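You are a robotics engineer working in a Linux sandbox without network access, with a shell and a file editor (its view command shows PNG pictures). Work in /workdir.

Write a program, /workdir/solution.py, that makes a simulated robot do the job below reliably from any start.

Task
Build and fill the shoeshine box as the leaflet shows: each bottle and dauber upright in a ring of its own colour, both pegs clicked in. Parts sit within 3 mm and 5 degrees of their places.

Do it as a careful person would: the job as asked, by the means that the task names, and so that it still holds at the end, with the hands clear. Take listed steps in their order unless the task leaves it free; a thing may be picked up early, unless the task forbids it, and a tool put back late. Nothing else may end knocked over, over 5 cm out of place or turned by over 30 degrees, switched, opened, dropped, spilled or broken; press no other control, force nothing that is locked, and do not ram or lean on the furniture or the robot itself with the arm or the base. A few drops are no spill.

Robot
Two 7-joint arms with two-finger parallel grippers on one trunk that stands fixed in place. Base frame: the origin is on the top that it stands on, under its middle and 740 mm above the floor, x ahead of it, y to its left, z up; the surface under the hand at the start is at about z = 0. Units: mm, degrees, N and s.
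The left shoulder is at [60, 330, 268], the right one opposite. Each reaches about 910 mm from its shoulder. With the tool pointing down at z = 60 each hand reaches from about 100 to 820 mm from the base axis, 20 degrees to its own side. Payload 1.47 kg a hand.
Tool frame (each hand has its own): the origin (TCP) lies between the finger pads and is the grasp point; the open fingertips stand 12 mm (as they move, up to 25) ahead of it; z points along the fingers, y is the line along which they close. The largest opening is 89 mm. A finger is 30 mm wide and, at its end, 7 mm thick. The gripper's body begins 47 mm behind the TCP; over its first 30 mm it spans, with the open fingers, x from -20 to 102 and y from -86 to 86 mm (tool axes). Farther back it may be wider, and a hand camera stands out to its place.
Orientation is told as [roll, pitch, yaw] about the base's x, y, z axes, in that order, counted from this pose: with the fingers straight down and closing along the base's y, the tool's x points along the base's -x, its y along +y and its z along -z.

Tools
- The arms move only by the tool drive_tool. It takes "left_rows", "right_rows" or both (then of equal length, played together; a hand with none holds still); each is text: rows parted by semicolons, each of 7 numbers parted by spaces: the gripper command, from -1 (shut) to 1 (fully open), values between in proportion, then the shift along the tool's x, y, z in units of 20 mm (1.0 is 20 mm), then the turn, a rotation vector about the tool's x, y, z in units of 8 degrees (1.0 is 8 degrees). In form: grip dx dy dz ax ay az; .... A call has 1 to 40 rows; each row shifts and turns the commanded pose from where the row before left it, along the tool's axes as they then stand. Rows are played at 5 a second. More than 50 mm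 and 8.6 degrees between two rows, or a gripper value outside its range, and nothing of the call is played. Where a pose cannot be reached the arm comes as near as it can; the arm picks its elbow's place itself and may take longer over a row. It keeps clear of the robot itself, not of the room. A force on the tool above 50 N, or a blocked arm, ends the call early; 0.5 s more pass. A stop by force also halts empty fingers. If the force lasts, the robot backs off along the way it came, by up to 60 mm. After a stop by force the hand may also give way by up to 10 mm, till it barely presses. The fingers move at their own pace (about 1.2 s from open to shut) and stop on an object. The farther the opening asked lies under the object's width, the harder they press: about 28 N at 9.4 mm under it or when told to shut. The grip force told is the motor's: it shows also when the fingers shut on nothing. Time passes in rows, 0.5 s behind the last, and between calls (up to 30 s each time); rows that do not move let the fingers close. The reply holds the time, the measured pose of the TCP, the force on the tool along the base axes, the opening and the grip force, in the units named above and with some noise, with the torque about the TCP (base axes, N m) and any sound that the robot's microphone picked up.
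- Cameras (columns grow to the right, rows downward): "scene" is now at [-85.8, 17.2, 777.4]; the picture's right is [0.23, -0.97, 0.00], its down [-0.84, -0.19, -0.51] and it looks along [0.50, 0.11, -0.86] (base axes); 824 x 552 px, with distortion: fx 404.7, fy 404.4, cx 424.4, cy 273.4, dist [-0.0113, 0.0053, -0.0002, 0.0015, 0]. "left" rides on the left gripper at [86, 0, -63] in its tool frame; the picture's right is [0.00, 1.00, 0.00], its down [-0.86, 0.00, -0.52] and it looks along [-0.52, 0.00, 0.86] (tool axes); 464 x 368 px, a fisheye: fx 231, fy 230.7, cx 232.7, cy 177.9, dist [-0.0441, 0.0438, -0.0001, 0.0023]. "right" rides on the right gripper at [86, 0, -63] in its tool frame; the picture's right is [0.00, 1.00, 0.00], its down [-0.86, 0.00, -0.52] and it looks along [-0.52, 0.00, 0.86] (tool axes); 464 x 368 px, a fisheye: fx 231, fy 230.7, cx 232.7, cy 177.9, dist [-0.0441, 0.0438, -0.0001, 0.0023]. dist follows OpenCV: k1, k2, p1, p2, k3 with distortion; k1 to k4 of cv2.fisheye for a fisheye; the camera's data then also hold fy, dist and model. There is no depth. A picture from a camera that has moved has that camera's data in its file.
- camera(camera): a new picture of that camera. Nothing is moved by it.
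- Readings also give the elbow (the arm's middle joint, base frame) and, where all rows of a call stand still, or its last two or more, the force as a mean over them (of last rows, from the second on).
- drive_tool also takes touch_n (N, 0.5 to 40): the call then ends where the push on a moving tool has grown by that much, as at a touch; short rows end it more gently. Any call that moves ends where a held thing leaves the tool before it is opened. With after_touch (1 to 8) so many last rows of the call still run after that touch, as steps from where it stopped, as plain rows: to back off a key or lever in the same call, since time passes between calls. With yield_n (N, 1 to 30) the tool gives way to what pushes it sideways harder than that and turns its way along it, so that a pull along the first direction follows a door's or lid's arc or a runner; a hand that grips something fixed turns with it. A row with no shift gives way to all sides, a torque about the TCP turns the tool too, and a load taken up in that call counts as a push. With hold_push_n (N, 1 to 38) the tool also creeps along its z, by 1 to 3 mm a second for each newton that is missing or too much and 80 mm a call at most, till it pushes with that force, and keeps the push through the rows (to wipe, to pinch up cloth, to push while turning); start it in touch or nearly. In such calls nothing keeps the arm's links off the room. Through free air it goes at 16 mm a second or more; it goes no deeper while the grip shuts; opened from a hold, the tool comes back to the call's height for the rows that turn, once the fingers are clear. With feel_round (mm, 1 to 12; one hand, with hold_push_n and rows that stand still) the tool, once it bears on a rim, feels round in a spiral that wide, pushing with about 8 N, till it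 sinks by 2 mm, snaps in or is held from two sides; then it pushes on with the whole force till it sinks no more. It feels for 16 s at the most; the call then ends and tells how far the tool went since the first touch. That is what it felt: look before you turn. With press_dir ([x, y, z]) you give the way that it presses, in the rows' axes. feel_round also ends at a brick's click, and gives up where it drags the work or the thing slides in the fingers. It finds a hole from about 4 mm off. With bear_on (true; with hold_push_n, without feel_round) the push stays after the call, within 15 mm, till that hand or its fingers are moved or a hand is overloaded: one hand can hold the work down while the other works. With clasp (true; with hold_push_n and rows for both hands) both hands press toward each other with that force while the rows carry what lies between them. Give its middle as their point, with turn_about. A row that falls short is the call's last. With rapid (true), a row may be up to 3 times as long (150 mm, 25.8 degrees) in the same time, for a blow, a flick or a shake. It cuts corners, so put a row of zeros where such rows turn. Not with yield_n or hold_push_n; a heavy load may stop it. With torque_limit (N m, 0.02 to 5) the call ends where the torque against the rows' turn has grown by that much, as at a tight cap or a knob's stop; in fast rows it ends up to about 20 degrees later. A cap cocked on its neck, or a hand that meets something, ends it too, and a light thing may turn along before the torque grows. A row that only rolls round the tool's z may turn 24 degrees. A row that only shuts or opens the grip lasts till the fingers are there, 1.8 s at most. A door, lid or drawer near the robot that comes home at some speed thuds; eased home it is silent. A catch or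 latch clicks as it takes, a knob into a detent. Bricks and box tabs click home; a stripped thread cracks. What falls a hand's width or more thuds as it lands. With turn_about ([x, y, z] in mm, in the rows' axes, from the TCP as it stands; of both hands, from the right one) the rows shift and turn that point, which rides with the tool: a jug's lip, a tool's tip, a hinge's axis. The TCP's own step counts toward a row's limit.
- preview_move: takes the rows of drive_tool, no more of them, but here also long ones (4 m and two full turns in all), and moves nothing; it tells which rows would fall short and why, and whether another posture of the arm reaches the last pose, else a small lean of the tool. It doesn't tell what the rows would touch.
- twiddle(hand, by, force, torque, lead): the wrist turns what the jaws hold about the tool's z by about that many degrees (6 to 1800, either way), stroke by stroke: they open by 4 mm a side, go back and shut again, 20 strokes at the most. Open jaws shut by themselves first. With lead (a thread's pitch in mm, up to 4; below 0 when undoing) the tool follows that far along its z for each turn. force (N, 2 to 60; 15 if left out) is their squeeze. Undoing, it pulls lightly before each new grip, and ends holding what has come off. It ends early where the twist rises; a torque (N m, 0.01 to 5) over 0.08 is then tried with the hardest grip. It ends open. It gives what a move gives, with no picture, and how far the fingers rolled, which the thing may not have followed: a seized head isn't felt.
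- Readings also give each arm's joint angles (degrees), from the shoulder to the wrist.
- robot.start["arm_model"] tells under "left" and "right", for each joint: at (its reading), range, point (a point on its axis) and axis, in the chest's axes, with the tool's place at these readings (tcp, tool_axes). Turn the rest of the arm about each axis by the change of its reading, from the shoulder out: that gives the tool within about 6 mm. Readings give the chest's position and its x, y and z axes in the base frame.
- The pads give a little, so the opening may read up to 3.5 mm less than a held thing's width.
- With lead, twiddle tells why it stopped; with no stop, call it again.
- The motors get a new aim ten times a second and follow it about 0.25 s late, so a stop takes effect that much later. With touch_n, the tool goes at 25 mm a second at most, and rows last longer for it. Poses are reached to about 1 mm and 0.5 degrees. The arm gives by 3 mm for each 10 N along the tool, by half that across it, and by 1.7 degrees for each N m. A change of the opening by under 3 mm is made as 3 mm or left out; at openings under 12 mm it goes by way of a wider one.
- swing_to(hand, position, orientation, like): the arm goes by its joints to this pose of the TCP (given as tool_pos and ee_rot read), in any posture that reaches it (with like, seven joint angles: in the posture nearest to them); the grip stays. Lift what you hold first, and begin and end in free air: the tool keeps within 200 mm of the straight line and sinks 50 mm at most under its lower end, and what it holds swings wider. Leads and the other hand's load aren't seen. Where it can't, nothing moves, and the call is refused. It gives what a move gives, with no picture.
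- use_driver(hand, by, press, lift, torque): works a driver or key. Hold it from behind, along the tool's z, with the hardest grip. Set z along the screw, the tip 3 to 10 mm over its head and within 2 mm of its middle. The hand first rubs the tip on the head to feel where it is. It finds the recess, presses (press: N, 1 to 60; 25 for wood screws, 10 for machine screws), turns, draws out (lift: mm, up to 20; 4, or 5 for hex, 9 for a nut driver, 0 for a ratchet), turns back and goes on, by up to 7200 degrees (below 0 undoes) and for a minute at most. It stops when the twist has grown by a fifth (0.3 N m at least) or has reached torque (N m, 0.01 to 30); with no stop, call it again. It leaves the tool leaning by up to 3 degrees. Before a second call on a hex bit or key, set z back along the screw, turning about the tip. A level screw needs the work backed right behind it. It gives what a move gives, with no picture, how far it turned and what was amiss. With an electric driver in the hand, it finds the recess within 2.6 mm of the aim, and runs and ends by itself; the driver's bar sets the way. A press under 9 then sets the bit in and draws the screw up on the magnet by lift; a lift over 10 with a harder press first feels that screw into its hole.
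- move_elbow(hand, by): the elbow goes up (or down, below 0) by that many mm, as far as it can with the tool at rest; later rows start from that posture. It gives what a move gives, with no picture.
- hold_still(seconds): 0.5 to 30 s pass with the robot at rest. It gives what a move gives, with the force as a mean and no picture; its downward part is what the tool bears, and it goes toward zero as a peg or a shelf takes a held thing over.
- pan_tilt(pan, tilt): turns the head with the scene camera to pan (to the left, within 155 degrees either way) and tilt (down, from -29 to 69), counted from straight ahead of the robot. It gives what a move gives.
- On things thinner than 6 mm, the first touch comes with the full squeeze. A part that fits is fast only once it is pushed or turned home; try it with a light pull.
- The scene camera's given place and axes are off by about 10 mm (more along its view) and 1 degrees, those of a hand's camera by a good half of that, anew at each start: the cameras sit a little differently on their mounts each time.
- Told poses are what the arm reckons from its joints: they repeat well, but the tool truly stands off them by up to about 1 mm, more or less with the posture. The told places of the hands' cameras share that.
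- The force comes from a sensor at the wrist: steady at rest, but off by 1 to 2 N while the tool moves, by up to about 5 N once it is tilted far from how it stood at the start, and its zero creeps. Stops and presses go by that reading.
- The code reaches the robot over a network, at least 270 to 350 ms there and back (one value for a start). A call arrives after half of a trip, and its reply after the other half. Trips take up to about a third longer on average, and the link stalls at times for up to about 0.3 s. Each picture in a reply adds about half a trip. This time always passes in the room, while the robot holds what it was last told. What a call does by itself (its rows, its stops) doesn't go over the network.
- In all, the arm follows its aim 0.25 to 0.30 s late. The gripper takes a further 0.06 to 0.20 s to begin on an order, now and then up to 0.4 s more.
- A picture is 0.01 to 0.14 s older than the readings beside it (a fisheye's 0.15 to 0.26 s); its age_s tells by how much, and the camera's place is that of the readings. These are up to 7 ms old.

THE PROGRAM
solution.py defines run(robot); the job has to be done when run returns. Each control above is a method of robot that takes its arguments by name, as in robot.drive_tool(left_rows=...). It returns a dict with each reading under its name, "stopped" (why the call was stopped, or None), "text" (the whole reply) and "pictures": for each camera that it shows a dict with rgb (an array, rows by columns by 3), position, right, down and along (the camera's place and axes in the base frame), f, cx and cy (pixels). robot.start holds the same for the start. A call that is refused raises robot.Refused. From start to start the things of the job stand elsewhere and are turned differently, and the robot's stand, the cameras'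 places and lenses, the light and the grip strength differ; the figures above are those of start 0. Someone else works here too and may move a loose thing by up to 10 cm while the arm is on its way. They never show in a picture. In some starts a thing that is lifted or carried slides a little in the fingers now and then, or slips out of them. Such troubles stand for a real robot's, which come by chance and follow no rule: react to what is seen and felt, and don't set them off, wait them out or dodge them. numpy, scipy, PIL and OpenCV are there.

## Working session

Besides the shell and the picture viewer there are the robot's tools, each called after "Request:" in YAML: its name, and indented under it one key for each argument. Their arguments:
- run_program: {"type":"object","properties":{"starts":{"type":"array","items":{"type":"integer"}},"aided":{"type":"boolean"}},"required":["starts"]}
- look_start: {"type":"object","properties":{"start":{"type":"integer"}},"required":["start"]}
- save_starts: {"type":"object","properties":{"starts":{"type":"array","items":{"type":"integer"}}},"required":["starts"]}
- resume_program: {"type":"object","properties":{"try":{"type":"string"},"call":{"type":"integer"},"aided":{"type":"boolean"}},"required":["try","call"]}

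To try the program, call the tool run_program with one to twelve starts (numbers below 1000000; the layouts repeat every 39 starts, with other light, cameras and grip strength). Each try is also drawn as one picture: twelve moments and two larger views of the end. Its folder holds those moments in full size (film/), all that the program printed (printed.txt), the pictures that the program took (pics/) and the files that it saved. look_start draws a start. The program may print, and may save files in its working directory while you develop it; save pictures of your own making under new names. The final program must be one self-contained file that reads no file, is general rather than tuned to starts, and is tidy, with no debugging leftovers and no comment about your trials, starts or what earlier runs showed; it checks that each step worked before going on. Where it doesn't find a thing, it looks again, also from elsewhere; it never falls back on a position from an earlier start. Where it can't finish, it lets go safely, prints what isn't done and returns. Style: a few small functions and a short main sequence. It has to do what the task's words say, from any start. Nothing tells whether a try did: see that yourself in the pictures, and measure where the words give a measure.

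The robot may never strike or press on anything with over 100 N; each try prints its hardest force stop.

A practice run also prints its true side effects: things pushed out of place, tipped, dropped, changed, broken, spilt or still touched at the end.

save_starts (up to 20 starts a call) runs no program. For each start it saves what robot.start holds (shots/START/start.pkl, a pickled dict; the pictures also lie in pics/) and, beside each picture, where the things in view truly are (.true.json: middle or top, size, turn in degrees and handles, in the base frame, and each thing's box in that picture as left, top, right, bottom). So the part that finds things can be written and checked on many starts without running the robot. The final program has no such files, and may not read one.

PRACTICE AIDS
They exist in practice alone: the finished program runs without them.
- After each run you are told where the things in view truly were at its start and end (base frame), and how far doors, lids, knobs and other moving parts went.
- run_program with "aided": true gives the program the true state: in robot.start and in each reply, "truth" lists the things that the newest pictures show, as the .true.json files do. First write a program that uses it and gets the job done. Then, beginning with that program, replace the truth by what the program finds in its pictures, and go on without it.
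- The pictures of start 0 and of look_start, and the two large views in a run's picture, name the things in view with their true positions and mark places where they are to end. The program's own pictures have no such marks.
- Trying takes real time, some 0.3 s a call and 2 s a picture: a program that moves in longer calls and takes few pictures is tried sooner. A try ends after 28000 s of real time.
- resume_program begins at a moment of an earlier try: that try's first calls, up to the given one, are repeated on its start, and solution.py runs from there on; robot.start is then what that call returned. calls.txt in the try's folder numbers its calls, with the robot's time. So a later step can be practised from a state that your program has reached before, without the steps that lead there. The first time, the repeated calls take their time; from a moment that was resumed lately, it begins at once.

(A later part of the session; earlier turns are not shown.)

Request:
run_program:
  starts: [266,270,274,277,278,279,280,281,282,283,284,285]
  aided: true

```text
start 266: the program ran to its end; ended at 1259 s after 555 calls; force stops 0; side effects: shine side was dropped, not set down; picture: runs/042_start266/film.png
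truly, at the start (base frame, mm): shoeshine frame middle [345.0, -209.0, 75.0], turned -91.0 degrees; side board middle [240.0, -540.0, 31.0], turned -90.0 degrees; side board middle [290.0, -540.0, 31.0], turned -90.0 degrees; cream bottle middle [241.0, -15.0, 44.0], turned 39.0 degrees; cream dauber middle [305.0, 9.0, 43.0], turned 56.0 degrees; cream bottle middle [156.0, -238.0, 44.0], turned -57.0 degrees; cream dauber middle [573.0, 36.0, 43.0], turned 78.0 degrees; cream bottle middle [80.0, 179.0, 44.0], turned 70.0 degrees; cream dauber middle [242.0, 193.0, 43.0], turned 89.0 degrees; cream bottle middle [164.0, 58.0, 44.0], turned 142.0 degrees; cream dauber middle [510.0, -123.0, 43.0], turned -43.0 degrees; hole plate middle [437.0, 85.0, 16.0], turned -89.0 degrees; top bar middle [378.0, -558.0, 19.0], turned -105.0 degrees; footrest middle [574.0, -565.0, 14.0], turned 161.0 degrees; lock peg middle [475.0, -421.0, 21.0], turned 40.0 degrees; lock peg middle [510.0, -686.0, 26.0], turned 156.0 degrees
truly, at the end (base frame, mm): shoeshine frame middle [345.0, -210.0, 75.0], turned -91.0 degrees; side board middle [143.0, -516.0, 4.0], turned -125.0 degrees; side board middle [278.0, -208.0, 38.0], turned -91.0 degrees; cream bottle middle [241.0, -15.0, 44.0], turned 39.0 degrees; cream dauber middle [305.0, 9.0, 43.0], turned 56.0 degrees; cream bottle middle [156.0, -238.0, 44.0], turned -57.0 degrees; cream dauber middle [573.0, 36.0, 43.0], turned 78.0 degrees; cream bottle middle [80.0, 179.0, 44.0], turned 70.0 degrees; cream dauber middle [242.0, 193.0, 43.0], turned 89.0 degrees; cream bottle middle [164.0, 58.0, 44.0], turned 142.0 degrees; cream dauber middle [510.0, -123.0, 43.0], turned -43.0 degrees; hole plate middle [437.0, 85.0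, 16.0], turned -89.0 degrees; top bar middle [378.0, -558.0, 19.0], turned -105.0 degrees; lock peg middle [475.0, -421.0, 21.0], turned 40.0 degrees; wipe packet middle [230.0, 890.0, 9.0], turned -98.0 degrees; lace packet middle [120.0, 890.0, 9.0], turned -98.0 degrees
board: dropped on purpose
board: the fingers missed it
board: the fingers missed it
board: the fingers missed it
board: dropped on purpose
board: stopped in row 2 (right hand): the held thing left the tool; the commanded pose is now the measured one
the hands are not parked: it has slipped out
not done: plate, rest, bar, board, black bottle, brown bottle, red bottle, blue bottle, black dauber, brown dauber, red dauber, blue dauber, peg, peg

start 270: the program ran to its end; ended at 661 s after 302 calls; force stops 0; side effects: none; picture: runs/042_start270/film.png
truly, at the start (base frame, mm): shoeshine frame middle [294.0, -80.0, 75.0], turned -93.0 degrees; side board middle [190.0, -390.0, 31.0], turned -90.0 degrees; side board middle [240.0, -390.0, 31.0], turned -90.0 degrees; cream bottle middle [429.0, 84.0, 44.0], turned 178.0 degrees; cream dauber middle [85.0, 158.0, 43.0], turned 92.0 degrees; cream bottle middle [20.0, 103.0, 44.0], turned -129.0 degrees; cream dauber middle [236.0, 146.0, 43.0], turned 43.0 degrees; cream bottle middle [253.0, 230.0, 44.0], turned 69.0 degrees; cream dauber middle [165.0, -161.0, 43.0], turned 42.0 degrees; cream bottle middle [455.0, -124.0, 44.0], turned 30.0 degrees; cream dauber middle [112.0, 29.0, 43.0], turned -60.0 degrees; hole plate middle [539.0, 235.0, 16.0], turned -175.0 degrees; top bar middle [292.0, -442.0, 19.0], turned -92.0 degrees; footrest middle [436.0, -298.0, 14.0], turned 91.0 degrees; lock peg middle [475.0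, -561.0, 21.0], turned 1.0 degrees; leaflet middle [604.0, -156.0, 133.0], turned -87.0 degrees
truly, at the end (base frame, mm): shoeshine frame middle [287.0, -85.0, 75.0], turned -93.0 degrees; side board middle [219.0, -82.0, 38.0], turned -93.0 degrees; side board middle [355.0, -88.0, 38.0], turned -93.0 degrees; cream bottle middle [429.0, 84.0, 44.0], turned 178.0 degrees; cream dauber middle [85.0, 158.0, 43.0], turned 92.0 degrees; cream bottle middle [20.0, 103.0, 44.0], turned -129.0 degrees; cream dauber middle [236.0, 146.0, 43.0], turned 43.0 degrees; cream bottle middle [253.0, 230.0, 44.0], turned 69.0 degrees; cream dauber middle [165.0, -161.0, 43.0], turned 42.0 degrees; cream bottle middle [455.0, -124.0, 44.0], turned 30.0 degrees; cream dauber middle [112.0, 29.0, 43.0], turned -60.0 degrees; hole plate middle [539.0, 235.0, 16.0], turned -175.0 degrees; top bar middle [292.0, -442.0, 19.0], turned -92.0 degrees; footrest middle [436.0, -298.0, 14.0], turned 91.0 degrees; lock peg middle [475.0, -561.0, 21.0], turned 1.0 degrees
board: dropped on purpose
board: dropped on purpose
not done: plate, rest, bar, black bottle, brown bottle, red bottle, blue bottle, black dauber, brown dauber, red dauber, blue dauber, peg, peg

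start 274: the program ran to its end; ended at 547 s after 270 calls; force stops 0; side effects: none; picture: runs/042_start274/film.png
truly, at the start (base frame, mm): shoeshine frame middle [242.0, -91.0, 75.0], turned -4.0 degrees; side board middle [240.0, -340.0, 31.0], turned -90.0 degrees; side board middle [290.0, -340.0, 31.0], turned -90.0 degrees; cream bottle middle [291.0, 69.0, 44.0], turned 5.0 degrees; cream dauber middle [300.0, 203.0, 43.0], turned -70.0 degrees; cream bottle middle [227.0, 41.0, 44.0], turned 21.0 degrees; cream dauber middle [274.0, 343.0, 43.0], turned 80.0 degrees; cream bottle middle [442.0, 74.0, 44.0], turned -15.0 degrees; cream dauber middle [252.0, 257.0, 43.0], turned -79.0 degrees; cream bottle middle [196.0, 376.0, 44.0], turned 68.0 degrees; cream dauber middle [271.0, 397.0, 43.0], turned 108.0 degrees; hole plate middle [435.0, 280.0, 16.0], turned -90.0 degrees; top bar middle [352.0, -375.0, 19.0], turned -95.0 degrees; footrest middle [526.0, -331.0, 14.0], turned 159.0 degrees; lock peg middle [68.0, -215.0, 21.0], turned -164.0 degrees; lock peg middle [447.0, -188.0, 21.0], turned -97.0 degrees
truly, at the end (base frame, mm): shoeshine frame middle [242.0, -91.0, 75.0], turned -5.0 degrees; side board middle [247.0, -23.0, 38.0], turned 175.0 degrees; side board middle [236.0, -158.0, 38.0], turned -5.0 degrees; cream bottle middle [291.0, 69.0, 44.0], turned 5.0 degrees; cream dauber middle [300.0, 203.0, 43.0], turned -70.0 degrees; cream bottle middle [227.0, 41.0, 44.0], turned 21.0 degrees; cream dauber middle [274.0, 343.0, 43.0], turned 80.0 degrees; cream bottle middle [442.0, 74.0, 44.0], turned -15.0 degrees; cream dauber middle [252.0, 257.0, 43.0], turned -79.0 degrees; cream bottle middle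 [196.0, 376.0, 44.0], turned 68.0 degrees; cream dauber middle [271.0, 397.0, 43.0], turned 108.0 degrees; hole plate middle [435.0, 280.0, 16.0], turned -90.0 degrees; top bar middle [352.0, -375.0, 19.0], turned -95.0 degrees; footrest middle [526.0, -331.0, 14.0], turned 159.0 degrees; lock peg middle [68.0, -215.0, 21.0], turned -164.0 degrees; lock peg middle [447.0, -188.0, 21.0], turned -97.0 degrees
board: dropped on purpose
board: dropped on purpose
not done: plate, rest, bar, black bottle, brown bottle, red bottle, blue bottle, black dauber, brown dauber, red dauber, blue dauber, peg, peg

start 277: the program ran to its end; ended at 735 s after 340 calls; force stops 0; side effects: none; picture: runs/042_start277/film.png
truly, at the start (base frame, mm): shoeshine frame middle [326.0, 70.0, 75.0], turned -96.0 degrees; side board middle [240.0, -240.0, 31.0], turned -90.0 degrees; side board middle [290.0, -240.0, 31.0], turned -90.0 degrees; cream bottle middle [145.0, 84.0, 44.0], turned -85.0 degrees; cream dauber middle [276.0, 291.0, 43.0], turned -91.0 degrees; cream bottle middle [502.0, 185.0, 44.0], turned -122.0 degrees; cream dauber middle [185.0, 208.0, 43.0], turned 162.0 degrees; cream bottle middle [133.0, 493.0, 44.0], turned 179.0 degrees; cream dauber middle [467.0, 28.0, 43.0], turned -158.0 degrees; cream bottle middle [236.0, 519.0, 44.0], turned 51.0 degrees; cream dauber middle [176.0, 322.0, 43.0], turned 13.0 degrees; hole plate middle [449.0, 419.0, 16.0], turned -89.0 degrees; top bar middle [337.0, -258.0, 19.0], turned -88.0 degrees; footrest middle [583.0, -251.0, 14.0], turned 154.0 degrees; lock peg middle [404.0, -248.0, 21.0], turned -90.0 degrees; lock peg middle [466.0, -439.0, 21.0], turned -155.0 degrees
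truly, at the end (base frame, mm): shoeshine frame middle [323.0, 71.0, 75.0], turned -96.0 degrees; side board middle [390.0, 65.0, 38.0], turned -96.0 degrees; side board middle [256.0, 77.0, 38.0], turned -96.0 degrees; cream bottle middle [145.0, 84.0, 44.0], turned -85.0 degrees; cream dauber middle [276.0, 291.0, 43.0], turned -91.0 degrees; cream bottle middle [502.0, 185.0, 44.0], turned -122.0 degrees; cream dauber middle [185.0, 208.0, 43.0], turned 162.0 degrees; cream dauber middle [433.0, 76.0, 12.0], turned -154.0 degrees; cream dauber middle [176.0, 322.0, 43.0], turned 13.0 degrees; hole plate middle [449.0, 419.0, 16.0], turned -89.0 degrees; top bar middle [337.0, -258.0, 19.0], turned -88.0 degrees; footrest middle [583.0, -251.0, 14.0], turned 154.0 degrees; lock peg middle [404.0, -248.0, 21.0], turned -90.0 degrees; lock peg middle [466.0, -439.0, 21.0], turned -155.0 degrees
board: dropped on purpose
board: dropped on purpose
not done: plate, rest, bar, black bottle, brown bottle, red bottle, blue bottle, black dauber, brown dauber, red dauber, blue dauber, peg, peg

start 278: the program ran to its end; ended at 701 s after 330 calls; force stops 0; side effects: none; picture: runs/042_start278/film.png
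truly, at the start (base frame, mm): shoeshine frame middle [311.0, -129.0, 75.0], turned -84.0 degrees; side board middle [240.0, -440.0, 31.0], turned -90.0 degrees; side board middle [290.0, -440.0, 31.0], turned -90.0 degrees; cream bottle middle [254.0, 129.0, 44.0], turned -110.0 degrees; cream dauber middle [198.0, 73.0, 43.0], turned 87.0 degrees; cream bottle middle [118.0, -119.0, 44.0], turned 53.0 degrees; cream dauber middle [217.0, 398.0, 43.0], turned 129.0 degrees; cream bottle middle [174.0, -18.0, 44.0], turned -79.0 degrees; cream dauber middle [291.0, 233.0, 43.0], turned -119.0 degrees; cream bottle middle [141.0, 249.0, 44.0], turned -12.0 degrees; cream dauber middle [102.0, 82.0, 43.0], turned -167.0 degrees; hole plate middle [487.0, 210.0, 16.0], turned 10.0 degrees; top bar middle [344.0, -482.0, 19.0], turned -94.0 degrees; footrest middle [530.0, -438.0, 14.0], turned 180.0 degrees; lock peg middle [529.0, -161.0, 21.0], turned -145.0 degrees; lock peg middle [527.0, -249.0, 21.0], turned -129.0 degrees
truly, at the end (base frame, mm): shoeshine frame middle [311.0, -129.0, 75.0], turned -84.0 degrees; side board middle [243.0, -136.0, 38.0], turned 96.0 degrees; side board middle [379.0, -122.0, 38.0], turned -84.0 degrees; cream bottle middle [254.0, 129.0, 44.0], turned -110.0 degrees; cream dauber middle [198.0, 73.0, 43.0], turned 87.0 degrees; cream bottle middle [118.0, -119.0, 44.0], turned 53.0 degrees; cream dauber middle [217.0, 398.0, 43.0], turned 129.0 degrees; cream bottle middle [174.0, -18.0, 44.0], turned -79.0 degrees; cream dauber middle [291.0, 233.0, 43.0], turned -119.0 degrees; cream bottle middle [141.0, 249.0, 44.0], turned -12.0 degrees; cream dauber middle [102.0, 82.0, 43.0], turned -167.0 degrees; hole plate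 middle [487.0, 210.0, 16.0], turned 10.0 degrees; top bar middle [346.0, -483.0, 19.0], turned -96.0 degrees; footrest middle [530.0, -438.0, 14.0], turned 180.0 degrees; lock peg middle [529.0, -161.0, 21.0], turned -145.0 degrees; lock peg middle [527.0, -249.0, 21.0], turned -129.0 degrees
board: dropped on purpose
board: dropped on purpose
not done: plate, rest, bar, black bottle, brown bottle, red bottle, blue bottle, black dauber, brown dauber, red dauber, blue dauber, peg, peg

start 279: the program ran to its end; ended at 716 s after 345 calls; force stops 0; side effects: none; picture: runs/042_start279/film.png
truly, at the start (base frame, mm): shoeshine frame middle [231.0, -157.0, 75.0], turned 177.0 degrees; side board middle [240.0, -440.0, 31.0], turned -90.0 degrees; side board middle [290.0, -440.0, 31.0], turned -90.0 degrees; cream bottle middle [102.0, 120.0, 44.0], turned 19.0 degrees; cream dauber middle [111.0, 54.0, 43.0], turned -57.0 degrees; cream bottle middle [472.0, 0.0, 44.0], turned -21.0 degrees; cream dauber middle [423.0, -63.0, 43.0], turned -63.0 degrees; cream bottle middle [340.0, 158.0, 44.0], turned -6.0 degrees; cream dauber middle [212.0, 398.0, 43.0], turned -36.0 degrees; cream bottle middle [252.0, 62.0, 44.0], turned 116.0 degrees; cream dauber middle [265.0, 123.0, 43.0], turned -28.0 degrees; hole plate middle [383.0, 286.0, 16.0], turned 12.0 degrees; top bar middle [362.0, -461.0, 19.0], turned -98.0 degrees; footrest middle [604.0, -425.0, 14.0], turned 168.0 degrees; lock peg middle [587.0, -555.0, 21.0], turned 28.0 degrees; lock peg middle [118.0, -474.0, 21.0], turned -111.0 degrees
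truly, at the end (base frame, mm): shoeshine frame middle [232.0, -159.0, 75.0], turned 177.0 degrees; side board middle [235.0, -91.0, 38.0], turned -3.0 degrees; side board middle [229.0, -226.0, 38.0], turned 177.0 degrees; cream bottle middle [102.0, 120.0, 44.0], turned 19.0 degrees; cream dauber middle [111.0, 54.0, 43.0], turned -57.0 degrees; cream bottle middle [471.0, 3.0, 44.0], turned -22.0 degrees; cream dauber middle [384.0, -235.0, 12.0], turned -20.0 degrees; cream bottle middle [340.0, 158.0, 44.0], turned -6.0 degrees; cream bottle middle [252.0, 62.0, 44.0], turned 116.0 degrees; cream dauber middle [265.0, 123.0, 43.0], turned -28.0 degrees; hole plate middle [383.0, 286.0, 16.0], turned 12.0 degrees; top bar middle [362.0, -461.0, 19.0], turned -98.0 degrees; footrest middle [604.0, -425.0, 14.0], turned 168.0 degrees; lock peg middle [587.0, -555.0, 21.0], turned 28.0 degrees; lock peg middle [118.0, -474.0, 21.0], turned -111.0 degrees
board: dropped on purpose
board: dropped on purpose
board: out of reach
board: out of reach
board: out of reach
not done: plate, rest, bar, black bottle, brown bottle, red bottle, blue bottle, black dauber, brown dauber, red dauber, blue dauber, peg, peg

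start 280: the program ran to its end; ended at 1057 s after 469 calls; force stops 0; side effects: none; picture: runs/042_start280/film.png
truly, at the start (base frame, mm): shoeshine frame middle [321.0, 45.0, 75.0], turned -5.0 degrees; side board middle [190.0, -290.0, 31.0], turned -90.0 degrees; side board middle [240.0, -290.0, 31.0], turned -90.0 degrees; cream bottle middle [228.0, 499.0, 44.0], turned -172.0 degrees; cream dauber middle [94.0, -53.0, 43.0], turned -67.0 degrees; cream bottle middle [320.0, 437.0, 44.0], turned 5.0 degrees; cream dauber middle [167.0, 179.0, 43.0], turned 109.0 degrees; cream bottle middle [223.0, 308.0, 44.0], turned 78.0 degrees; cream dauber middle [43.0, 217.0, 43.0], turned -37.0 degrees; cream bottle middle [226.0, -99.0, 44.0], turned -136.0 degrees; cream dauber middle [200.0, 415.0, 43.0], turned -173.0 degrees; hole plate middle [430.0, 330.0, 16.0], turned -84.0 degrees; top bar middle [350.0, -276.0, 19.0], turned -114.0 degrees; footrest middle [584.0, -352.0, 14.0], turned 96.0 degrees; lock peg middle [353.0, -102.0, 21.0], turned -38.0 degrees; lock peg middle [384.0, -490.0, 21.0], turned 5.0 degrees
truly, at the end (base frame, mm): shoeshine frame middle [321.0, 45.0, 75.0], turned -5.0 degrees; side board middle [187.0, -290.0, 31.0], turned -90.0 degrees; side board middle [208.0, -270.0, 27.0], turned -90.0 degrees; cream bottle middle [228.0, 499.0, 44.0], turned -172.0 degrees; cream dauber middle [94.0, -53.0, 43.0], turned -67.0 degrees; cream bottle middle [320.0, 437.0, 44.0], turned 5.0 degrees; cream dauber middle [167.0, 179.0, 43.0], turned 109.0 degrees; cream bottle middle [223.0, 308.0, 44.0], turned 78.0 degrees; cream dauber middle [43.0, 217.0, 43.0], turned -37.0 degrees; cream bottle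 middle [226.0, -99.0, 44.0], turned -136.0 degrees; cream dauber middle [200.0, 415.0, 43.0], turned -173.0 degrees; hole plate middle [430.0, 330.0, 16.0], turned -84.0 degrees; top bar middle [350.0, -276.0, 19.0], turned -114.0 degrees; footrest middle [584.0, -352.0, 14.0], turned 96.0 degrees; lock peg middle [353.0, -102.0, 21.0], turned -38.0 degrees; lock peg middle [384.0, -490.0, 21.0], turned 5.0 degrees
board: dropped on purpose
board: the hand does not get down to it
board: the hand does not get down to it
board: the hand does not get down to it
board: it is not seen where it was
board: stopped in row 3 (right hand): the held thing left the tool; the commanded pose is now the measured one
not done: plate, rest, bar, board, board, black bottle, brown bottle, red bottle, blue bottle, black dauber, brown dauber, red dauber, blue dauber, peg, peg

start 281: the program ran to its end; ended at 721 s after 346 calls; force stops 0; side effects: none; picture: runs/042_start281/film.png
truly, at the start (base frame, mm): shoeshine frame middle [235.0, -67.0, 75.0], turned 176.0 degrees; side board middle [240.0, -340.0, 31.0], turned -90.0 degrees; side board middle [290.0, -340.0, 31.0], turned -90.0 degrees; cream bottle middle [299.0, 314.0, 44.0], turned 132.0 degrees; cream dauber middle [504.0, 103.0, 43.0], turned 11.0 degrees; cream bottle middle [564.0, 287.0, 44.0], turned 103.0 degrees; cream dauber middle [334.0, 95.0, 43.0], turned 156.0 degrees; cream bottle middle [136.0, 228.0, 44.0], turned 160.0 degrees; cream dauber middle [99.0, 119.0, 43.0], turned 98.0 degrees; cream bottle middle [211.0, 96.0, 44.0], turned -93.0 degrees; cream dauber middle [416.0, 455.0, 43.0], turned 165.0 degrees; hole plate middle [435.0, 280.0, 16.0], turned -90.0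 degrees; top bar middle [346.0, -370.0, 19.0], turned -87.0 degrees; footrest middle [440.0, -304.0, 14.0], turned -87.0 degrees; lock peg middle [543.0, -475.0, 21.0], turned 53.0 degrees; lock peg middle [470.0, -500.0, 21.0], turned -132.0 degrees
truly, at the end (base frame, mm): shoeshine frame middle [236.0, -67.0, 75.0], turned 176.0 degrees; side board middle [241.0, 1.0, 38.0], turned 176.0 degrees; side board middle [231.0, -135.0, 38.0], turned -4.0 degrees; cream bottle middle [299.0, 314.0, 44.0], turned 132.0 degrees; cream dauber middle [505.0, 202.0, 12.0], turned -3.0 degrees; cream bottle middle [564.0, 287.0, 44.0], turned 103.0 degrees; cream dauber middle [333.0, 230.0, 12.0], turned -176.0 degrees; cream bottle middle [136.0, 228.0, 44.0], turned 160.0 degrees; cream dauber middle [99.0, 119.0, 43.0], turned 98.0 degrees; cream bottle middle [211.0, 96.0, 44.0], turned -93.0 degrees; cream dauber middle [416.0, 455.0, 43.0], turned 165.0 degrees; hole plate middle [435.0, 280.0, 16.0], turned -90.0 degrees; top bar middle [346.0, -370.0, 19.0], turned -87.0 degrees; footrest middle [440.0, -304.0, 14.0], turned -87.0 degrees; lock peg middle [543.0, -475.0, 21.0], turned 53.0 degrees; lock peg middle [470.0, -500.0, 21.0], turned -132.0 degrees
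board: dropped on purpose
board: dropped on purpose
not done: plate, rest, bar, black bottle, brown bottle, red bottle, blue bottle, black dauber, brown dauber, red dauber, blue dauber, peg, peg

start 282: the program ran to its end; ended at 565 s after 267 calls; force stops 0; side effects: none; picture: runs/042_start282/film.png
truly, at the start (base frame, mm): shoeshine frame middle [420.0, -85.0, 75.0], turned 70.0 degrees; side board middle [240.0, -390.0, 31.0], turned -90.0 degrees; side board middle [290.0, -390.0, 31.0], turned -90.0 degrees; cream bottle middle [268.0, 378.0, 44.0], turned 101.0 degrees; cream dauber middle [184.0, 149.0, 43.0], turned -38.0 degrees; cream bottle middle [240.0, 469.0, 44.0], turned -59.0 degrees; cream dauber middle [347.0, 226.0, 43.0], turned -123.0 degrees; cream bottle middle [411.0, 135.0, 44.0], turned -177.0 degrees; cream dauber middle [134.0, 169.0, 43.0], turned -122.0 degrees; cream bottle middle [200.0, 48.0, 44.0], turned 50.0 degrees; cream dauber middle [291.0, 258.0, 43.0], turned 68.0 degrees; hole plate middle [582.0, 235.0, 16.0], turned -1.0 degrees; top bar middle [540.0, -606.0, 19.0], turned -14.0 degrees; footrest middle [499.0, -421.0, 14.0], turned -8.0 degrees; lock peg middle [580.0, -343.0, 21.0], turned -165.0 degrees; lock peg middle [466.0, -313.0, 21.0], turned 165.0 degrees
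truly, at the end (base frame, mm): shoeshine frame middle [419.0, -84.0, 75.0], turned 70.0 degrees; side board middle [483.0, -108.0, 38.0], turned -110.0 degrees; side board middle [356.0, -62.0, 38.0], turned 70.0 degrees; cream bottle middle [268.0, 378.0, 44.0], turned 101.0 degrees; cream dauber middle [184.0, 149.0, 43.0], turned -38.0 degrees; cream bottle middle [240.0, 469.0, 44.0], turned -59.0 degrees; cream dauber middle [347.0, 226.0, 43.0], turned -123.0 degrees; cream bottle middle [411.0, 135.0, 44.0], turned -177.0 degrees; cream dauber middle [134.0, 169.0, 43.0], turned -122.0 degrees; cream bottle middle [200.0, 48.0, 44.0], turned 50.0 degrees; cream dauber middle [291.0, 258.0, 43.0], turned 68.0 degrees; hole plate middle [582.0, 235.0, 16.0], turned -1.0 degrees; top bar middle [540.0, -606.0, 19.0], turned -14.0 degrees; footrest middle [499.0, -421.0, 14.0], turned -8.0 degrees; lock peg middle [580.0, -343.0, 21.0], turned -165.0 degrees; lock peg middle [466.0, -313.0, 21.0], turned 165.0 degrees
board: dropped on purpose
board: dropped on purpose
not done: plate, rest, bar, black bottle, brown bottle, red bottle, blue bottle, black dauber, brown dauber, red dauber, blue dauber, peg, peg

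start 283: the program ran to its end; ended at 552 s after 266 calls; force stops 0; side effects: none; picture: runs/042_start283/film.png
truly, at the start (base frame, mm): shoeshine frame middle [357.0, 36.0, 75.0], turned 173.0 degrees; side board middle [240.0, -240.0, 31.0], turned -90.0 degrees; side board middle [290.0, -240.0, 31.0], turned -90.0 degrees; cream bottle middle [99.0, 204.0, 44.0], turned 27.0 degrees; cream dauber middle [161.0, 462.0, 43.0], turned 8.0 degrees; cream bottle middle [323.0, 266.0, 44.0], turned 113.0 degrees; cream dauber middle [246.0, 456.0, 43.0], turned -53.0 degrees; cream bottle middle [476.0, 276.0, 44.0], turned 13.0 degrees; cream dauber middle [165.0, 238.0, 43.0], turned 102.0 degrees; cream bottle middle [414.0, 423.0, 44.0], turned -134.0 degrees; cream dauber middle [260.0, 249.0, 43.0], turned -96.0 degrees; hole plate middle [529.0, 485.0, 16.0], turned -89.0 degrees; top bar middle [380.0, -249.0, 19.0], turned -100.0 degrees; footrest middle [588.0, -241.0, 14.0], turned 153.0 degrees; lock peg middle [129.0, -94.0, 21.0], turned 141.0 degrees; lock peg middle [598.0, -372.0, 21.0], turned 24.0 degrees
truly, at the end (base frame, mm): shoeshine frame middle [358.0, 36.0, 75.0], turned 173.0 degrees; side board middle [366.0, 103.0, 38.0], turned -7.0 degrees; side board middle [350.0, -32.0, 38.0], turned 173.0 degrees; cream bottle middle [99.0, 204.0, 44.0], turned 27.0 degrees; cream dauber middle [161.0, 462.0, 43.0], turned 8.0 degrees; cream bottle middle [323.0, 266.0, 44.0], turned 113.0 degrees; cream dauber middle [246.0, 456.0, 43.0], turned -53.0 degrees; cream bottle middle [476.0, 276.0, 44.0], turned 13.0 degrees; cream dauber middle [165.0, 238.0, 43.0], turned 102.0 degrees; cream bottle middle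 [414.0, 423.0, 44.0], turned -134.0 degrees; cream dauber middle [260.0, 249.0, 43.0], turned -96.0 degrees; hole plate middle [529.0, 485.0, 16.0], turned -89.0 degrees; top bar middle [380.0, -249.0, 19.0], turned -100.0 degrees; footrest middle [588.0, -241.0, 14.0], turned 153.0 degrees; lock peg middle [129.0, -94.0, 21.0], turned 141.0 degrees; lock peg middle [598.0, -372.0, 21.0], turned 24.0 degrees
board: dropped on purpose
board: dropped on purpose
not done: plate, rest, bar, black bottle, brown bottle, red bottle, blue bottle, black dauber, brown dauber, red dauber, blue dauber, peg, peg

start 284: the program ran to its end; ended at 831 s after 419 calls; force stops 0; side effects: none; picture: runs/042_start284/film.png
truly, at the start (base frame, mm): shoeshine frame middle [326.0, 29.0, 75.0], turned -3.0 degrees; side board middle [190.0, -290.0, 31.0], turned -90.0 degrees; side board middle [240.0, -290.0, 31.0], turned -90.0 degrees; cream bottle middle [243.0, 547.0, 44.0], turned -119.0 degrees; cream dauber middle [85.0, 423.0, 43.0], turned 131.0 degrees; cream bottle middle [314.0, 178.0, 44.0], turned 22.0 degrees; cream dauber middle [401.0, 440.0, 43.0], turned 155.0 degrees; cream bottle middle [249.0, 356.0, 44.0], turned 92.0 degrees; cream dauber middle [102.0, 119.0, 43.0], turned 6.0 degrees; cream bottle middle [67.0, 215.0, 44.0], turned -95.0 degrees; cream dauber middle [148.0, 445.0, 43.0], turned -134.0 degrees; hole plate middle [498.0, 336.0, 16.0], turned -179.0 degrees; top bar middle [314.0, -246.0, 19.0], turned -95.0 degrees; footrest middle [496.0, -265.0, 14.0], turned -166.0 degrees; lock peg middle [394.0, -477.0, 21.0], turned 74.0 degrees; lock peg middle [540.0, -412.0, 21.0], turned 95.0 degrees
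truly, at the end (base frame, mm): shoeshine frame middle [326.0, 30.0, 75.0], turned -4.0 degrees; side board middle [321.0, -38.0, 38.0], turned 176.0 degrees; side board middle [330.0, 97.0, 38.0], turned -4.0 degrees; cream dauber middle [85.0, 423.0, 43.0], turned 131.0 degrees; cream bottle middle [314.0, 178.0, 44.0], turned 22.0 degrees; cream dauber middle [401.0, 440.0, 43.0], turned 155.0 degrees; cream bottle middle [249.0, 356.0, 44.0], turned 92.0 degrees; cream dauber middle [102.0, 119.0, 43.0], turned 6.0 degrees; cream bottle middle [67.0, 215.0, 44.0], turned -95.0 degrees; cream dauber middle [148.0, 445.0, 43.0], turned -134.0 degrees; hole plate middle [498.0, 336.0, 16.0], turned -179.0 degrees; top bar middle [314.0, -246.0, 19.0], turned -95.0 degrees; footrest middle [496.0, -265.0, 14.0], turned -166.0 degrees; lock peg middle [394.0, -477.0, 21.0], turned 74.0 degrees; lock peg middle [540.0, -412.0, 21.0], turned 95.0 degrees
board: dropped on purpose
board: dropped on purpose
board: the fingers missed it
not done: plate, rest, bar, black bottle, brown bottle, red bottle, blue bottle, black dauber, brown dauber, red dauber, blue dauber, peg, peg

start 285: the program ran to its end; ended at 872 s after 427 calls; force stops 0; side effects: none; picture: runs/042_start285/film.png
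truly, at the start (base frame, mm): shoeshine frame middle [365.0, 28.0, 75.0], turned 99.0 degrees; side board middle [190.0, -340.0, 31.0], turned -90.0 degrees; side board middle [240.0, -340.0, 31.0], turned -90.0 degrees; cream bottle middle [217.0, 350.0, 44.0], turned -113.0 degrees; cream dauber middle [163.0, 19.0, 43.0], turned -105.0 degrees; cream bottle middle [165.0, 343.0, 44.0], turned 70.0 degrees; cream dauber middle [256.0, 253.0, 43.0], turned 36.0 degrees; cream bottle middle [197.0, 443.0, 44.0], turned -40.0 degrees; cream dauber middle [69.0, 167.0, 43.0], turned 113.0 degrees; cream bottle middle [80.0, 76.0, 44.0], turned 9.0 degrees; cream dauber middle [318.0, 446.0, 43.0], turned 95.0 degrees; hole plate middle [458.0, 316.0, 16.0], turned -157.0 degrees; top bar middle [300.0, -418.0, 19.0], turned -93.0 degrees; footrest middle [476.0, -295.0, 14.0], turned 180.0 degrees; lock peg middle [427.0, -381.0, 21.0], turned 83.0 degrees; lock peg middle [627.0, -339.0, 21.0], turned 114.0 degrees
truly, at the end (base frame, mm): shoeshine frame middle [366.0, 28.0, 75.0], turned 99.0 degrees; side board middle [298.0, 17.0, 38.0], turned -81.0 degrees; side board middle [433.0, 39.0, 38.0], turned 99.0 degrees; cream bottle middle [217.0, 350.0, 44.0], turned -113.0 degrees; cream dauber middle [163.0, 19.0, 43.0], turned -105.0 degrees; cream bottle middle [165.0, 343.0, 44.0], turned 70.0 degrees; cream dauber middle [256.0, 253.0, 43.0], turned 36.0 degrees; cream dauber middle [69.0, 167.0, 43.0], turned 113.0 degrees; cream bottle middle [80.0, 76.0, 44.0], turned 9.0 degrees; hole plate middle [458.0, 316.0, 16.0], turned -157.0 degrees; top bar middle [300.0, -418.0, 19.0], turned -93.0 degrees; footrest middle [476.0, -295.0, 14.0], turned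 180.0 degrees; lock peg middle [427.0, -381.0, 21.0], turned 83.0 degrees; lock peg middle [627.0, -339.0, 21.0], turned 114.0 degrees
board: dropped on purpose
board: stopped in row 6 (right hand): the held thing left the tool; the commanded pose is now the measured one
board: dropped on purpose
not done: plate, rest, bar, black bottle, brown bottle, red bottle, blue bottle, black dauber, brown dauber, red dauber, blue dauber, peg, peg
```

```bash
cd /workdir; for s in 277 279 281; do echo == $s; grep -v '^   ' runs/042_start$s/log.txt | cut -c1-170 | awk '/DROPPED/{f=1} f' | grep -v 'search12' | head -34; done
```

```text
== 277
60 DROPPED board [275.4 -147.3 290.3] [1.2 2.9]
60 review
124 search3 board q3.00 [136.0 -164.3 4.6]  err[-0.0 -0.3 0.6] tilt89/90 24s
124 take right board [289.6 -239.9 54.0] twist68 lean-0 w8
133 put right board
148 insert True [-0.8 -0.4 9.5 0.1 0.1 -0.0]
150 press board 
159 take right board [111.4 -115.0 25.0] twist-140 lean-0 w50
168 hand_over right board
175 take left board [420.0 16.3 226.3] twist-139 lean0 w8
193 NEWPLACE side board [431.0, 5.0, 15.0] [4.0, 26.0] -10.0 tools [420.2 16.3 289.2] [289.9 -710.3 359.7]
193 NEWPLACE cream dauber [434.0, 78.0, 13.0] [-8.0, 34.0] -150.0 tools [420.2 16.3 289.2] [289.9 -710.3 359.7]
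195 DROPPED board [412.5 29.1 289.2] [-2.0 3.1]
195 hand_over FAILED dropped on purpose
195 review
258 search3 board q2.42 [431.9 5.4 14.3]  err[0.9 0.4 0.3] tilt90/90 17s
278 search3 red dauber q1.20 [433.1 76.3 12.5]  err[0.1 0.3 0.5] tilt91/90 4s
283 take right board [487.0 -4.1 23.9] twist133 lean-5 w50
291 hand_over right board
298 take left board [420.3 17.7 227.7] twist-150 lean-11 w8
313 put left board
327 insert True [0.3 -3.5 8.2 -0.4 -0.1 0.4]
329 press board 
END 340 real 1065 {'swing_to': array([ 84.  , 150.79]), 'preview_move': array([29.  , 11.32]), 'drive_tool': array([166.  , 289.45]), 'camera': array([59.  , 88.86]), 'ho
== 279
61 DROPPED board [297.9 -325.7 290.1] [0.8 12.2]
61 review
124 search3 board q2.45 [270.5 -370.3 24.2]  err[-0.5 -0.3 0.2] tilt88/90 7s
124 take right board [240.8 -441.3 54.0] twist-58 lean-0 w8
133 put right board
146 insert True [-2.6 -1.2 7.8 -0.1 0.1 -0.2]
148 press board 
155 take right board [269.6 -315.3 38.2] twist-93 lean-0 w50
162 hand_over right board
169 take left board [390.0 16.3 226.3] twist44 lean-0 w8
186 NEWPLACE side board [403.0, -43.0, 4.0] [0.0, 8.0] -12.0 tools [389.2 16.3 266.5] [290.6 -710.0 360.0]
186 NEWPLACE cream dauber [382.0, -234.0, 12.0] [-3.0, 27.0] -21.0 tools [389.2 16.3 266.5] [290.6 -710.0 360.0]
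188 DROPPED board [372.8 14.0 266.5] [-4.3 -0.6]
188 hand_over FAILED dropped on purpose
189 review
251 search3 board q2.87 [402.5 -42.7 4.7]  err[-0.5 0.3 0.7] tilt89/90 14s
269 search3 brown dauber q1.10 [382.5 -233.9 12.8]  err[0.5 0.1 0.8] tilt91/90 4s
269 take right board [511.9 -66.3 25.6] twist138 lean0 w50
277 hand_over right board
284 take left board [392.1 19.5 229.5] twist-159 lean-21 w8
299 put left board
314 insert True [-0.3 0.2 1.4 -0.2 0.1 -0.1]
316 press board 
321 press FAILED out of reach
321 put FAILED out of reach
321 hand_over FAILED out of reach
321 press board 
326 press FAILED out of reach
326 press board 
331 press FAILED out of reach
331 press board 
END 345 real 1115 {'drive_tool': array([168.  , 289.02]), 'swing_to': array([ 85.  , 158.34]), 'preview_move': array([31.  , 15.38]), 'camera': array([59.  , 96.23]), 'ho
== 281
58 DROPPED board [282.7 -307.1 266.4] [-1.3 8.6]
59 review
120 search3 board q2.64 [344.9 -327.5 39.8]  err[-0.1 -0.5 -0.2] tilt88/89 43s
120 take right board [239.3 -342.2 58.6] twist94 lean-30 w8
128 put right board
143 insert True [-0.2 -0.1 0.8 0.6 0.0 -0.1]
145 press board 
154 take right board [338.5 -380.1 60.2] twist-86 lean-7 w50
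162 hand_over right board
168 take left board [360.0 16.3 226.3] twist46 lean-0 w8
186 NEWPLACE side board [386.0, 59.0, 4.0] [0.0, 8.0] 4.0 tools [359.7 17.8 290.7] [290.1 -709.3 359.5]
186 NEWPLACE cream dauber [505.0, 207.0, 14.0] [-7.0, 35.0] -5.0 tools [359.7 17.8 290.7] [290.1 -709.3 359.5]
186 NEWPLACE cream dauber [333.0, 230.0, 12.0] [-5.0, 29.0] -176.0 tools [359.7 17.8 290.7] [290.1 -709.3 359.5]
188 DROPPED board [307.4 1.6 290.2] [-13.3 -4.1]
188 hand_over FAILED dropped on purpose
188 review
250 search3 board q2.71 [386.1 60.0 5.0]  err[0.1 1.0 1.0] tilt88/90 13s
269 search3 black dauber q1.08 [505.1 203.2 12.4]  err[0.1 1.2 0.4] tilt90/90 10s
287 search3 brown dauber q1.33 [332.9 230.6 12.1]  err[-0.1 0.6 0.1] tilt90/90 23s
287 take left board [441.1 62.9 25.4] twist39 lean0 w50
295 hand_over left board
302 take right board [360.0 -16.3 226.3] twist-46 lean-0 w8
317 put right board
331 insert True [4.0 -0.1 0.4 -0.4 0.1 -0.0]
333 press board 
END 346 real 910 {'swing_to': array([ 82.  , 151.26]), 'preview_move': array([31. , 13.9]), 'drive_tool': array([169.  , 259.53]), 'camera': array([62. , 98.5]), 'hold_st
```

```bash
cd /workdir; awk '/^316 press/,/END/' runs/042_start279/log.txt | cut -c1-330; for s in 266 280 284; do echo == $s; cat runs/042_start$s/log.txt | cut -c1-170 | awk '/DROPPED/{f=1} f' | grep -vE 'search12|fingers 89|review$' | grep -E '^[0-9]|fingers|lower|left the' | head -60; done
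```

```text
316 press board 
   317 fingers 0 -> 0.0 
   321 left hand would fall short: row 4, 5, 6, 7, 8, 9 (row 4: the arm would meet the other arm; short by 25.0 mm and 0.0 degrees; another posture of the arm reaches the last pose)
321 press FAILED out of reach
321 put FAILED out of reach
321 hand_over FAILED out of reach
321 press board 
   322 fingers 0 -> 0.0 
   326 left hand would fall short: row 3, 4, 5, 6, 7, 8, 9 (row 3: the arm would meet the other arm; short by 39.0 mm and 0.0 degrees; another posture of the arm reaches the last pose)
326 press FAILED out of reach
326 press board 
   327 fingers 0 -> 0.0 
   331 left hand would fall short: row 2, 3, 4, 5, 6, 7, 8, 9 (row 2: the arm would meet the other arm; short by 11.0 mm and 0.0 degrees; another posture of the arm reaches the last pose)
331 press FAILED out of reach
331 press board 
   332 fingers 0 -> 0.0 
   339 l {'touch_n': 10} [228.3 -226.6 87.0] F [-0.5 0.3 0.8] M [-0.04, -0.06, 0.01] w 0.0  stopped in row 12 (left hand): the force on the tool changed by as much as was asked; the commanded pose now lies on the row's line, as far along as the tool go
   339 lower 19.9
END 345 real 1115 {'drive_tool': array([168.  , 289.02]), 'swing_to': array([ 85.  , 158.34]), 'preview_move': array([31.  , 15.38]), 'camera': array([59.  , 96.23]), 'hold_still': array([2.  , 2.97])}
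== 266
61 DROPPED board [254.1 -472.2 290.5] [0.9 4.1]
122 search3 board q1.84 [293.2 -539.3 30.8]  err[0.2 0.7 -0.2] tilt7/9 40s
141 search3 board q0.70 [405.5 -239.6 63.3]  err[129.5 255.4 34.3] tilt19/29 27s
161 search3 board q0.64 [261.2 -547.2 47.0]  err[-31.8 -7.2 16.0] tilt87/9 13s
180 search3 board q0.95 [280.4 -495.3 33.7]  err[4.4 -0.3 4.7] tilt37/29 29s
180 take right board [397.8 -239.4 85.0] twist73 lean-0 w8
   187 lower -0.5
   188 fingers 0 -> 0.0 
   189 fingers 24 -> 24.0 
189 take FAILED the fingers missed it
250 search3 board q1.83 [293.5 -539.4 30.5]  err[0.5 0.6 -0.5] tilt6/9 6s
268 search3 board q1.32 [296.8 -543.3 80.4]  err[3.8 -3.3 49.4] tilt1/9 6s
268 take right board [297.0 -543.5 103.4] twist-48 lean0 w8
   276 lower 0.4
   277 fingers 0 -> 0.0 
   278 fingers 24 -> 24.0 
278 take FAILED the fingers missed it
339 search3 board q1.81 [292.9 -539.4 30.6]  err[-0.1 0.6 -0.4] tilt8/9 5s
339 take right board [273.1 -389.1 67.2] twist115 lean-47 w50
   346 lower -0.2
   347 fingers 0 -> 9.2 
   348 fingers 66 -> 65.9 
348 take FAILED the fingers missed it
410 search3 board q1.97 [292.7 -539.4 31.0]  err[-0.3 0.6 -0.0] tilt7/9 6s
429 search3 board q1.64 [269.3 -496.3 31.7]  err[0.3 0.7 0.7] 0.0 6s
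429 take right board [295.6 -569.3 53.9] twist135 lean0 w8
   437 lower -0.3
   438 fingers 0 -> 8.1 
438 put right board
   449 lower 18.0
451 insert True [2.0 0.1 0.2 0.3 0.1 -0.1]
   452 fingers 16 -> 15.9 
453 press board 
   454 fingers 0 -> 0.0 
   460 lower 19.7
461 take right board [269.0 -496.2 54.7] twist-56 lean-0 w8
   468 lower 0.4
   469 fingers 0 -> 8.1 
471 NEWPLACE side board [172.0, -513.0, 4.0] [0.0, 8.0] -90.0 tools [290.6 709.5 360.0] [267.8 -495.6 290.0]
   473 fingers 0 -> 0.0 
473 DROPPED board [290.6 -451.8 290.3] [5.6 10.9]
537 search3 board q2.67 [171.8 -511.6 6.3]  err[-0.2 1.4 2.3] tilt85/90 6s
537 take right board [170.2 -566.5 26.9] twist-25 lean-0 w50
   546 lower -0.9
   547 fingers 0 -> 50.0 
547 hand_over right board
549 NEWPLACE side board [145.0, -516.0, 15.0] [0.0, 31.0] -125.0 tools [289.2 709.7 359.6] [167.6 -568.9 288.9]
   549 r {} [215.5 -551.7 297.0] F [0.1 0.0 0.0] M [0.01, 0.01, 0.02] w 22.7 {'heard': 'thud, thud'} stopped in row 2 (right hand): the held thing left the tool; the comm
549 hand_over FAILED stopped in row 2 (right hand): the held thing left the tool; the commanded pose is now the measured one
549 set_down right board
555 set_down FAILED it has slipped out
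== 280
61 DROPPED board [251.3 -249.5 290.2] [1.7 5.7]
124 search3 board q1.83 [185.7 -291.3 31.0]  err[-1.3 -1.3 0.0] tilt7/9 26s
124 take right board [190.5 -197.6 56.1] twist45 lean15 w8
   132 lower 7.4
132 take FAILED the hand does not get down to it
196 search3 board q1.55 [206.8 -270.8 27.0]  err[-1.2 -0.8 -0.0] tilt41/41 23s
196 take right board [211.8 -158.8 35.8] twist41 lean0 w50
   204 lower 23.6
204 take FAILED the hand does not get down to it
268 search3 board q1.55 [207.2 -270.7 27.0]  err[-0.8 -0.7 0.0] tilt41/41 15s
268 take right board [211.5 -158.7 35.9] twist-139 lean-0 w50
   276 lower 22.9
276 take FAILED the hand does not get down to it
340 search3 board q1.84 [180.6 -290.7 32.6]  err[-6.4 -0.7 -0.4] tilt4/9 6s
361 search3 board q1.38 [207.8 -270.7 26.4]  err[-0.2 -0.7 -0.6] tilt43/41 6s
361 take right board [226.2 -157.2 43.1] twist21 lean-20 w50
368 take FAILED it is not seen where it was
432 search3 board q1.57 [186.4 -290.2 32.4]  err[-0.6 -0.2 -0.6] tilt9/9 6s
453 search3 board q1.61 [207.9 -271.1 27.7]  err[-0.1 -1.1 0.7] tilt42/41 6s
453 take right board [226.4 -157.6 44.1] twist21 lean-19 w50
   461 lower 1.3
   462 fingers 0 -> 50.0 
462 hand_over right board
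   463 r {} [250.5 -156.5 111.1] F [-0.1 0.4 -0.9] M [0.06, 0.06, 0.01] w 2.1  stopped in row 3 (right hand): the held thing left the tool; the commanded pose is now the 
463 hand_over FAILED stopped in row 3 (right hand): the held thing left the tool; the commanded pose is now the measured one
== 284
61 DROPPED board [288.5 -139.4 288.8] [3.7 11.4]
122 search3 board q1.86 [277.3 -174.9 25.5]  err[0.3 0.1 0.5] 0.2 26s
122 take right board [277.1 -114.8 48.2] twist-135 lean-0 w8
   130 lower -0.9
   131 fingers 0 -> 8.0 
131 put right board
   143 lower 11.4
144 insert True [-0.6 0.3 9.5 -0.3 -0.2 0.0]
   145 fingers 16 -> 16.0 
146 press board 
   147 fingers 0 -> 0.0 
   153 lower 19.9
154 take right board [190.4 -288.3 58.6] twist-108 lean-30 w8
   161 lower 0.4
   162 fingers 0 -> 8.0 
166 NEWPLACE side board [129.0, -194.0, 4.0] [0.0, 8.0] -98.0 tools [289.1 709.5 360.1] [237.4 -197.6 290.4]
   168 fingers 0 -> 0.0 
168 DROPPED board [253.2 -168.0 290.1] [3.9 7.4]
234 search3 board q2.88 [129.3 -194.7 5.3]  err[0.3 -0.7 1.3] tilt88/90 17s
234 take right board [136.8 -140.3 26.0] twist14 lean-0 w50
   243 lower -0.4
   244 fingers 0 -> 50.2 
244 hand_over right board
251 take left board [390.0 16.3 226.3] twist44 lean0 w8
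   258 lower -0.8
   259 fingers 0 -> 0.0 
   260 fingers 24 -> 23.9 
260 take FAILED the fingers missed it
260 hand_over FAILED the fingers missed it
266 set_down right board
273 NEWPLACE side board [172.0, -92.0, 36.0] [0.0, 72.0] 135.0 tools [289.4 709.9 360.6] [210.5 -129.1 290.2]
274 NEWPLACE side board [170.0, -89.0, 4.0] [0.0, 9.0] 135.0 tools [289.4 709.9 360.6] [211.8 -131.4 70.8]
   274 lower -0.1
   275 fingers 66 -> 66.1 
342 search3 board q2.73 [170.0 -88.3 4.6]  err[0.0 0.7 0.6] tilt89/90 5s
342 take right board [209.0 -127.2 25.1] twist81 lean-0 w50
   350 lower 0.8
   351 fingers 0 -> 50.2 
351 hand_over right board
358 take left board [420.0 16.3 226.3] twist-139 lean0 w8
   365 lower 0.5
   366 fingers 0 -> 8.0 
   367 fingers 66 -> 66.1 
373 set_down left board
381 NEWPLACE side board [291.0, 242.0, 26.0] [0.0, 52.0] 180.0 tools [260.3 241.8 94.5] [290.1 -709.9 360.1]
   381 lower 1.1
   382 fingers 24 -> 23.9 
383 take left board [260.0 240.0 48.0] twist24 lean-0 w8
   390 lower -0.2
   391 fingers 0 -> 8.0 
391 put left board
   403 lower 2.6
404 insert True [0.8 1.4 0.2 0.7 0.1 -0.0]
   405 fingers 16 -> 16.0 
406 press board 
   407 fingers 0 -> 0.0 
   413 lower 19.6
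```

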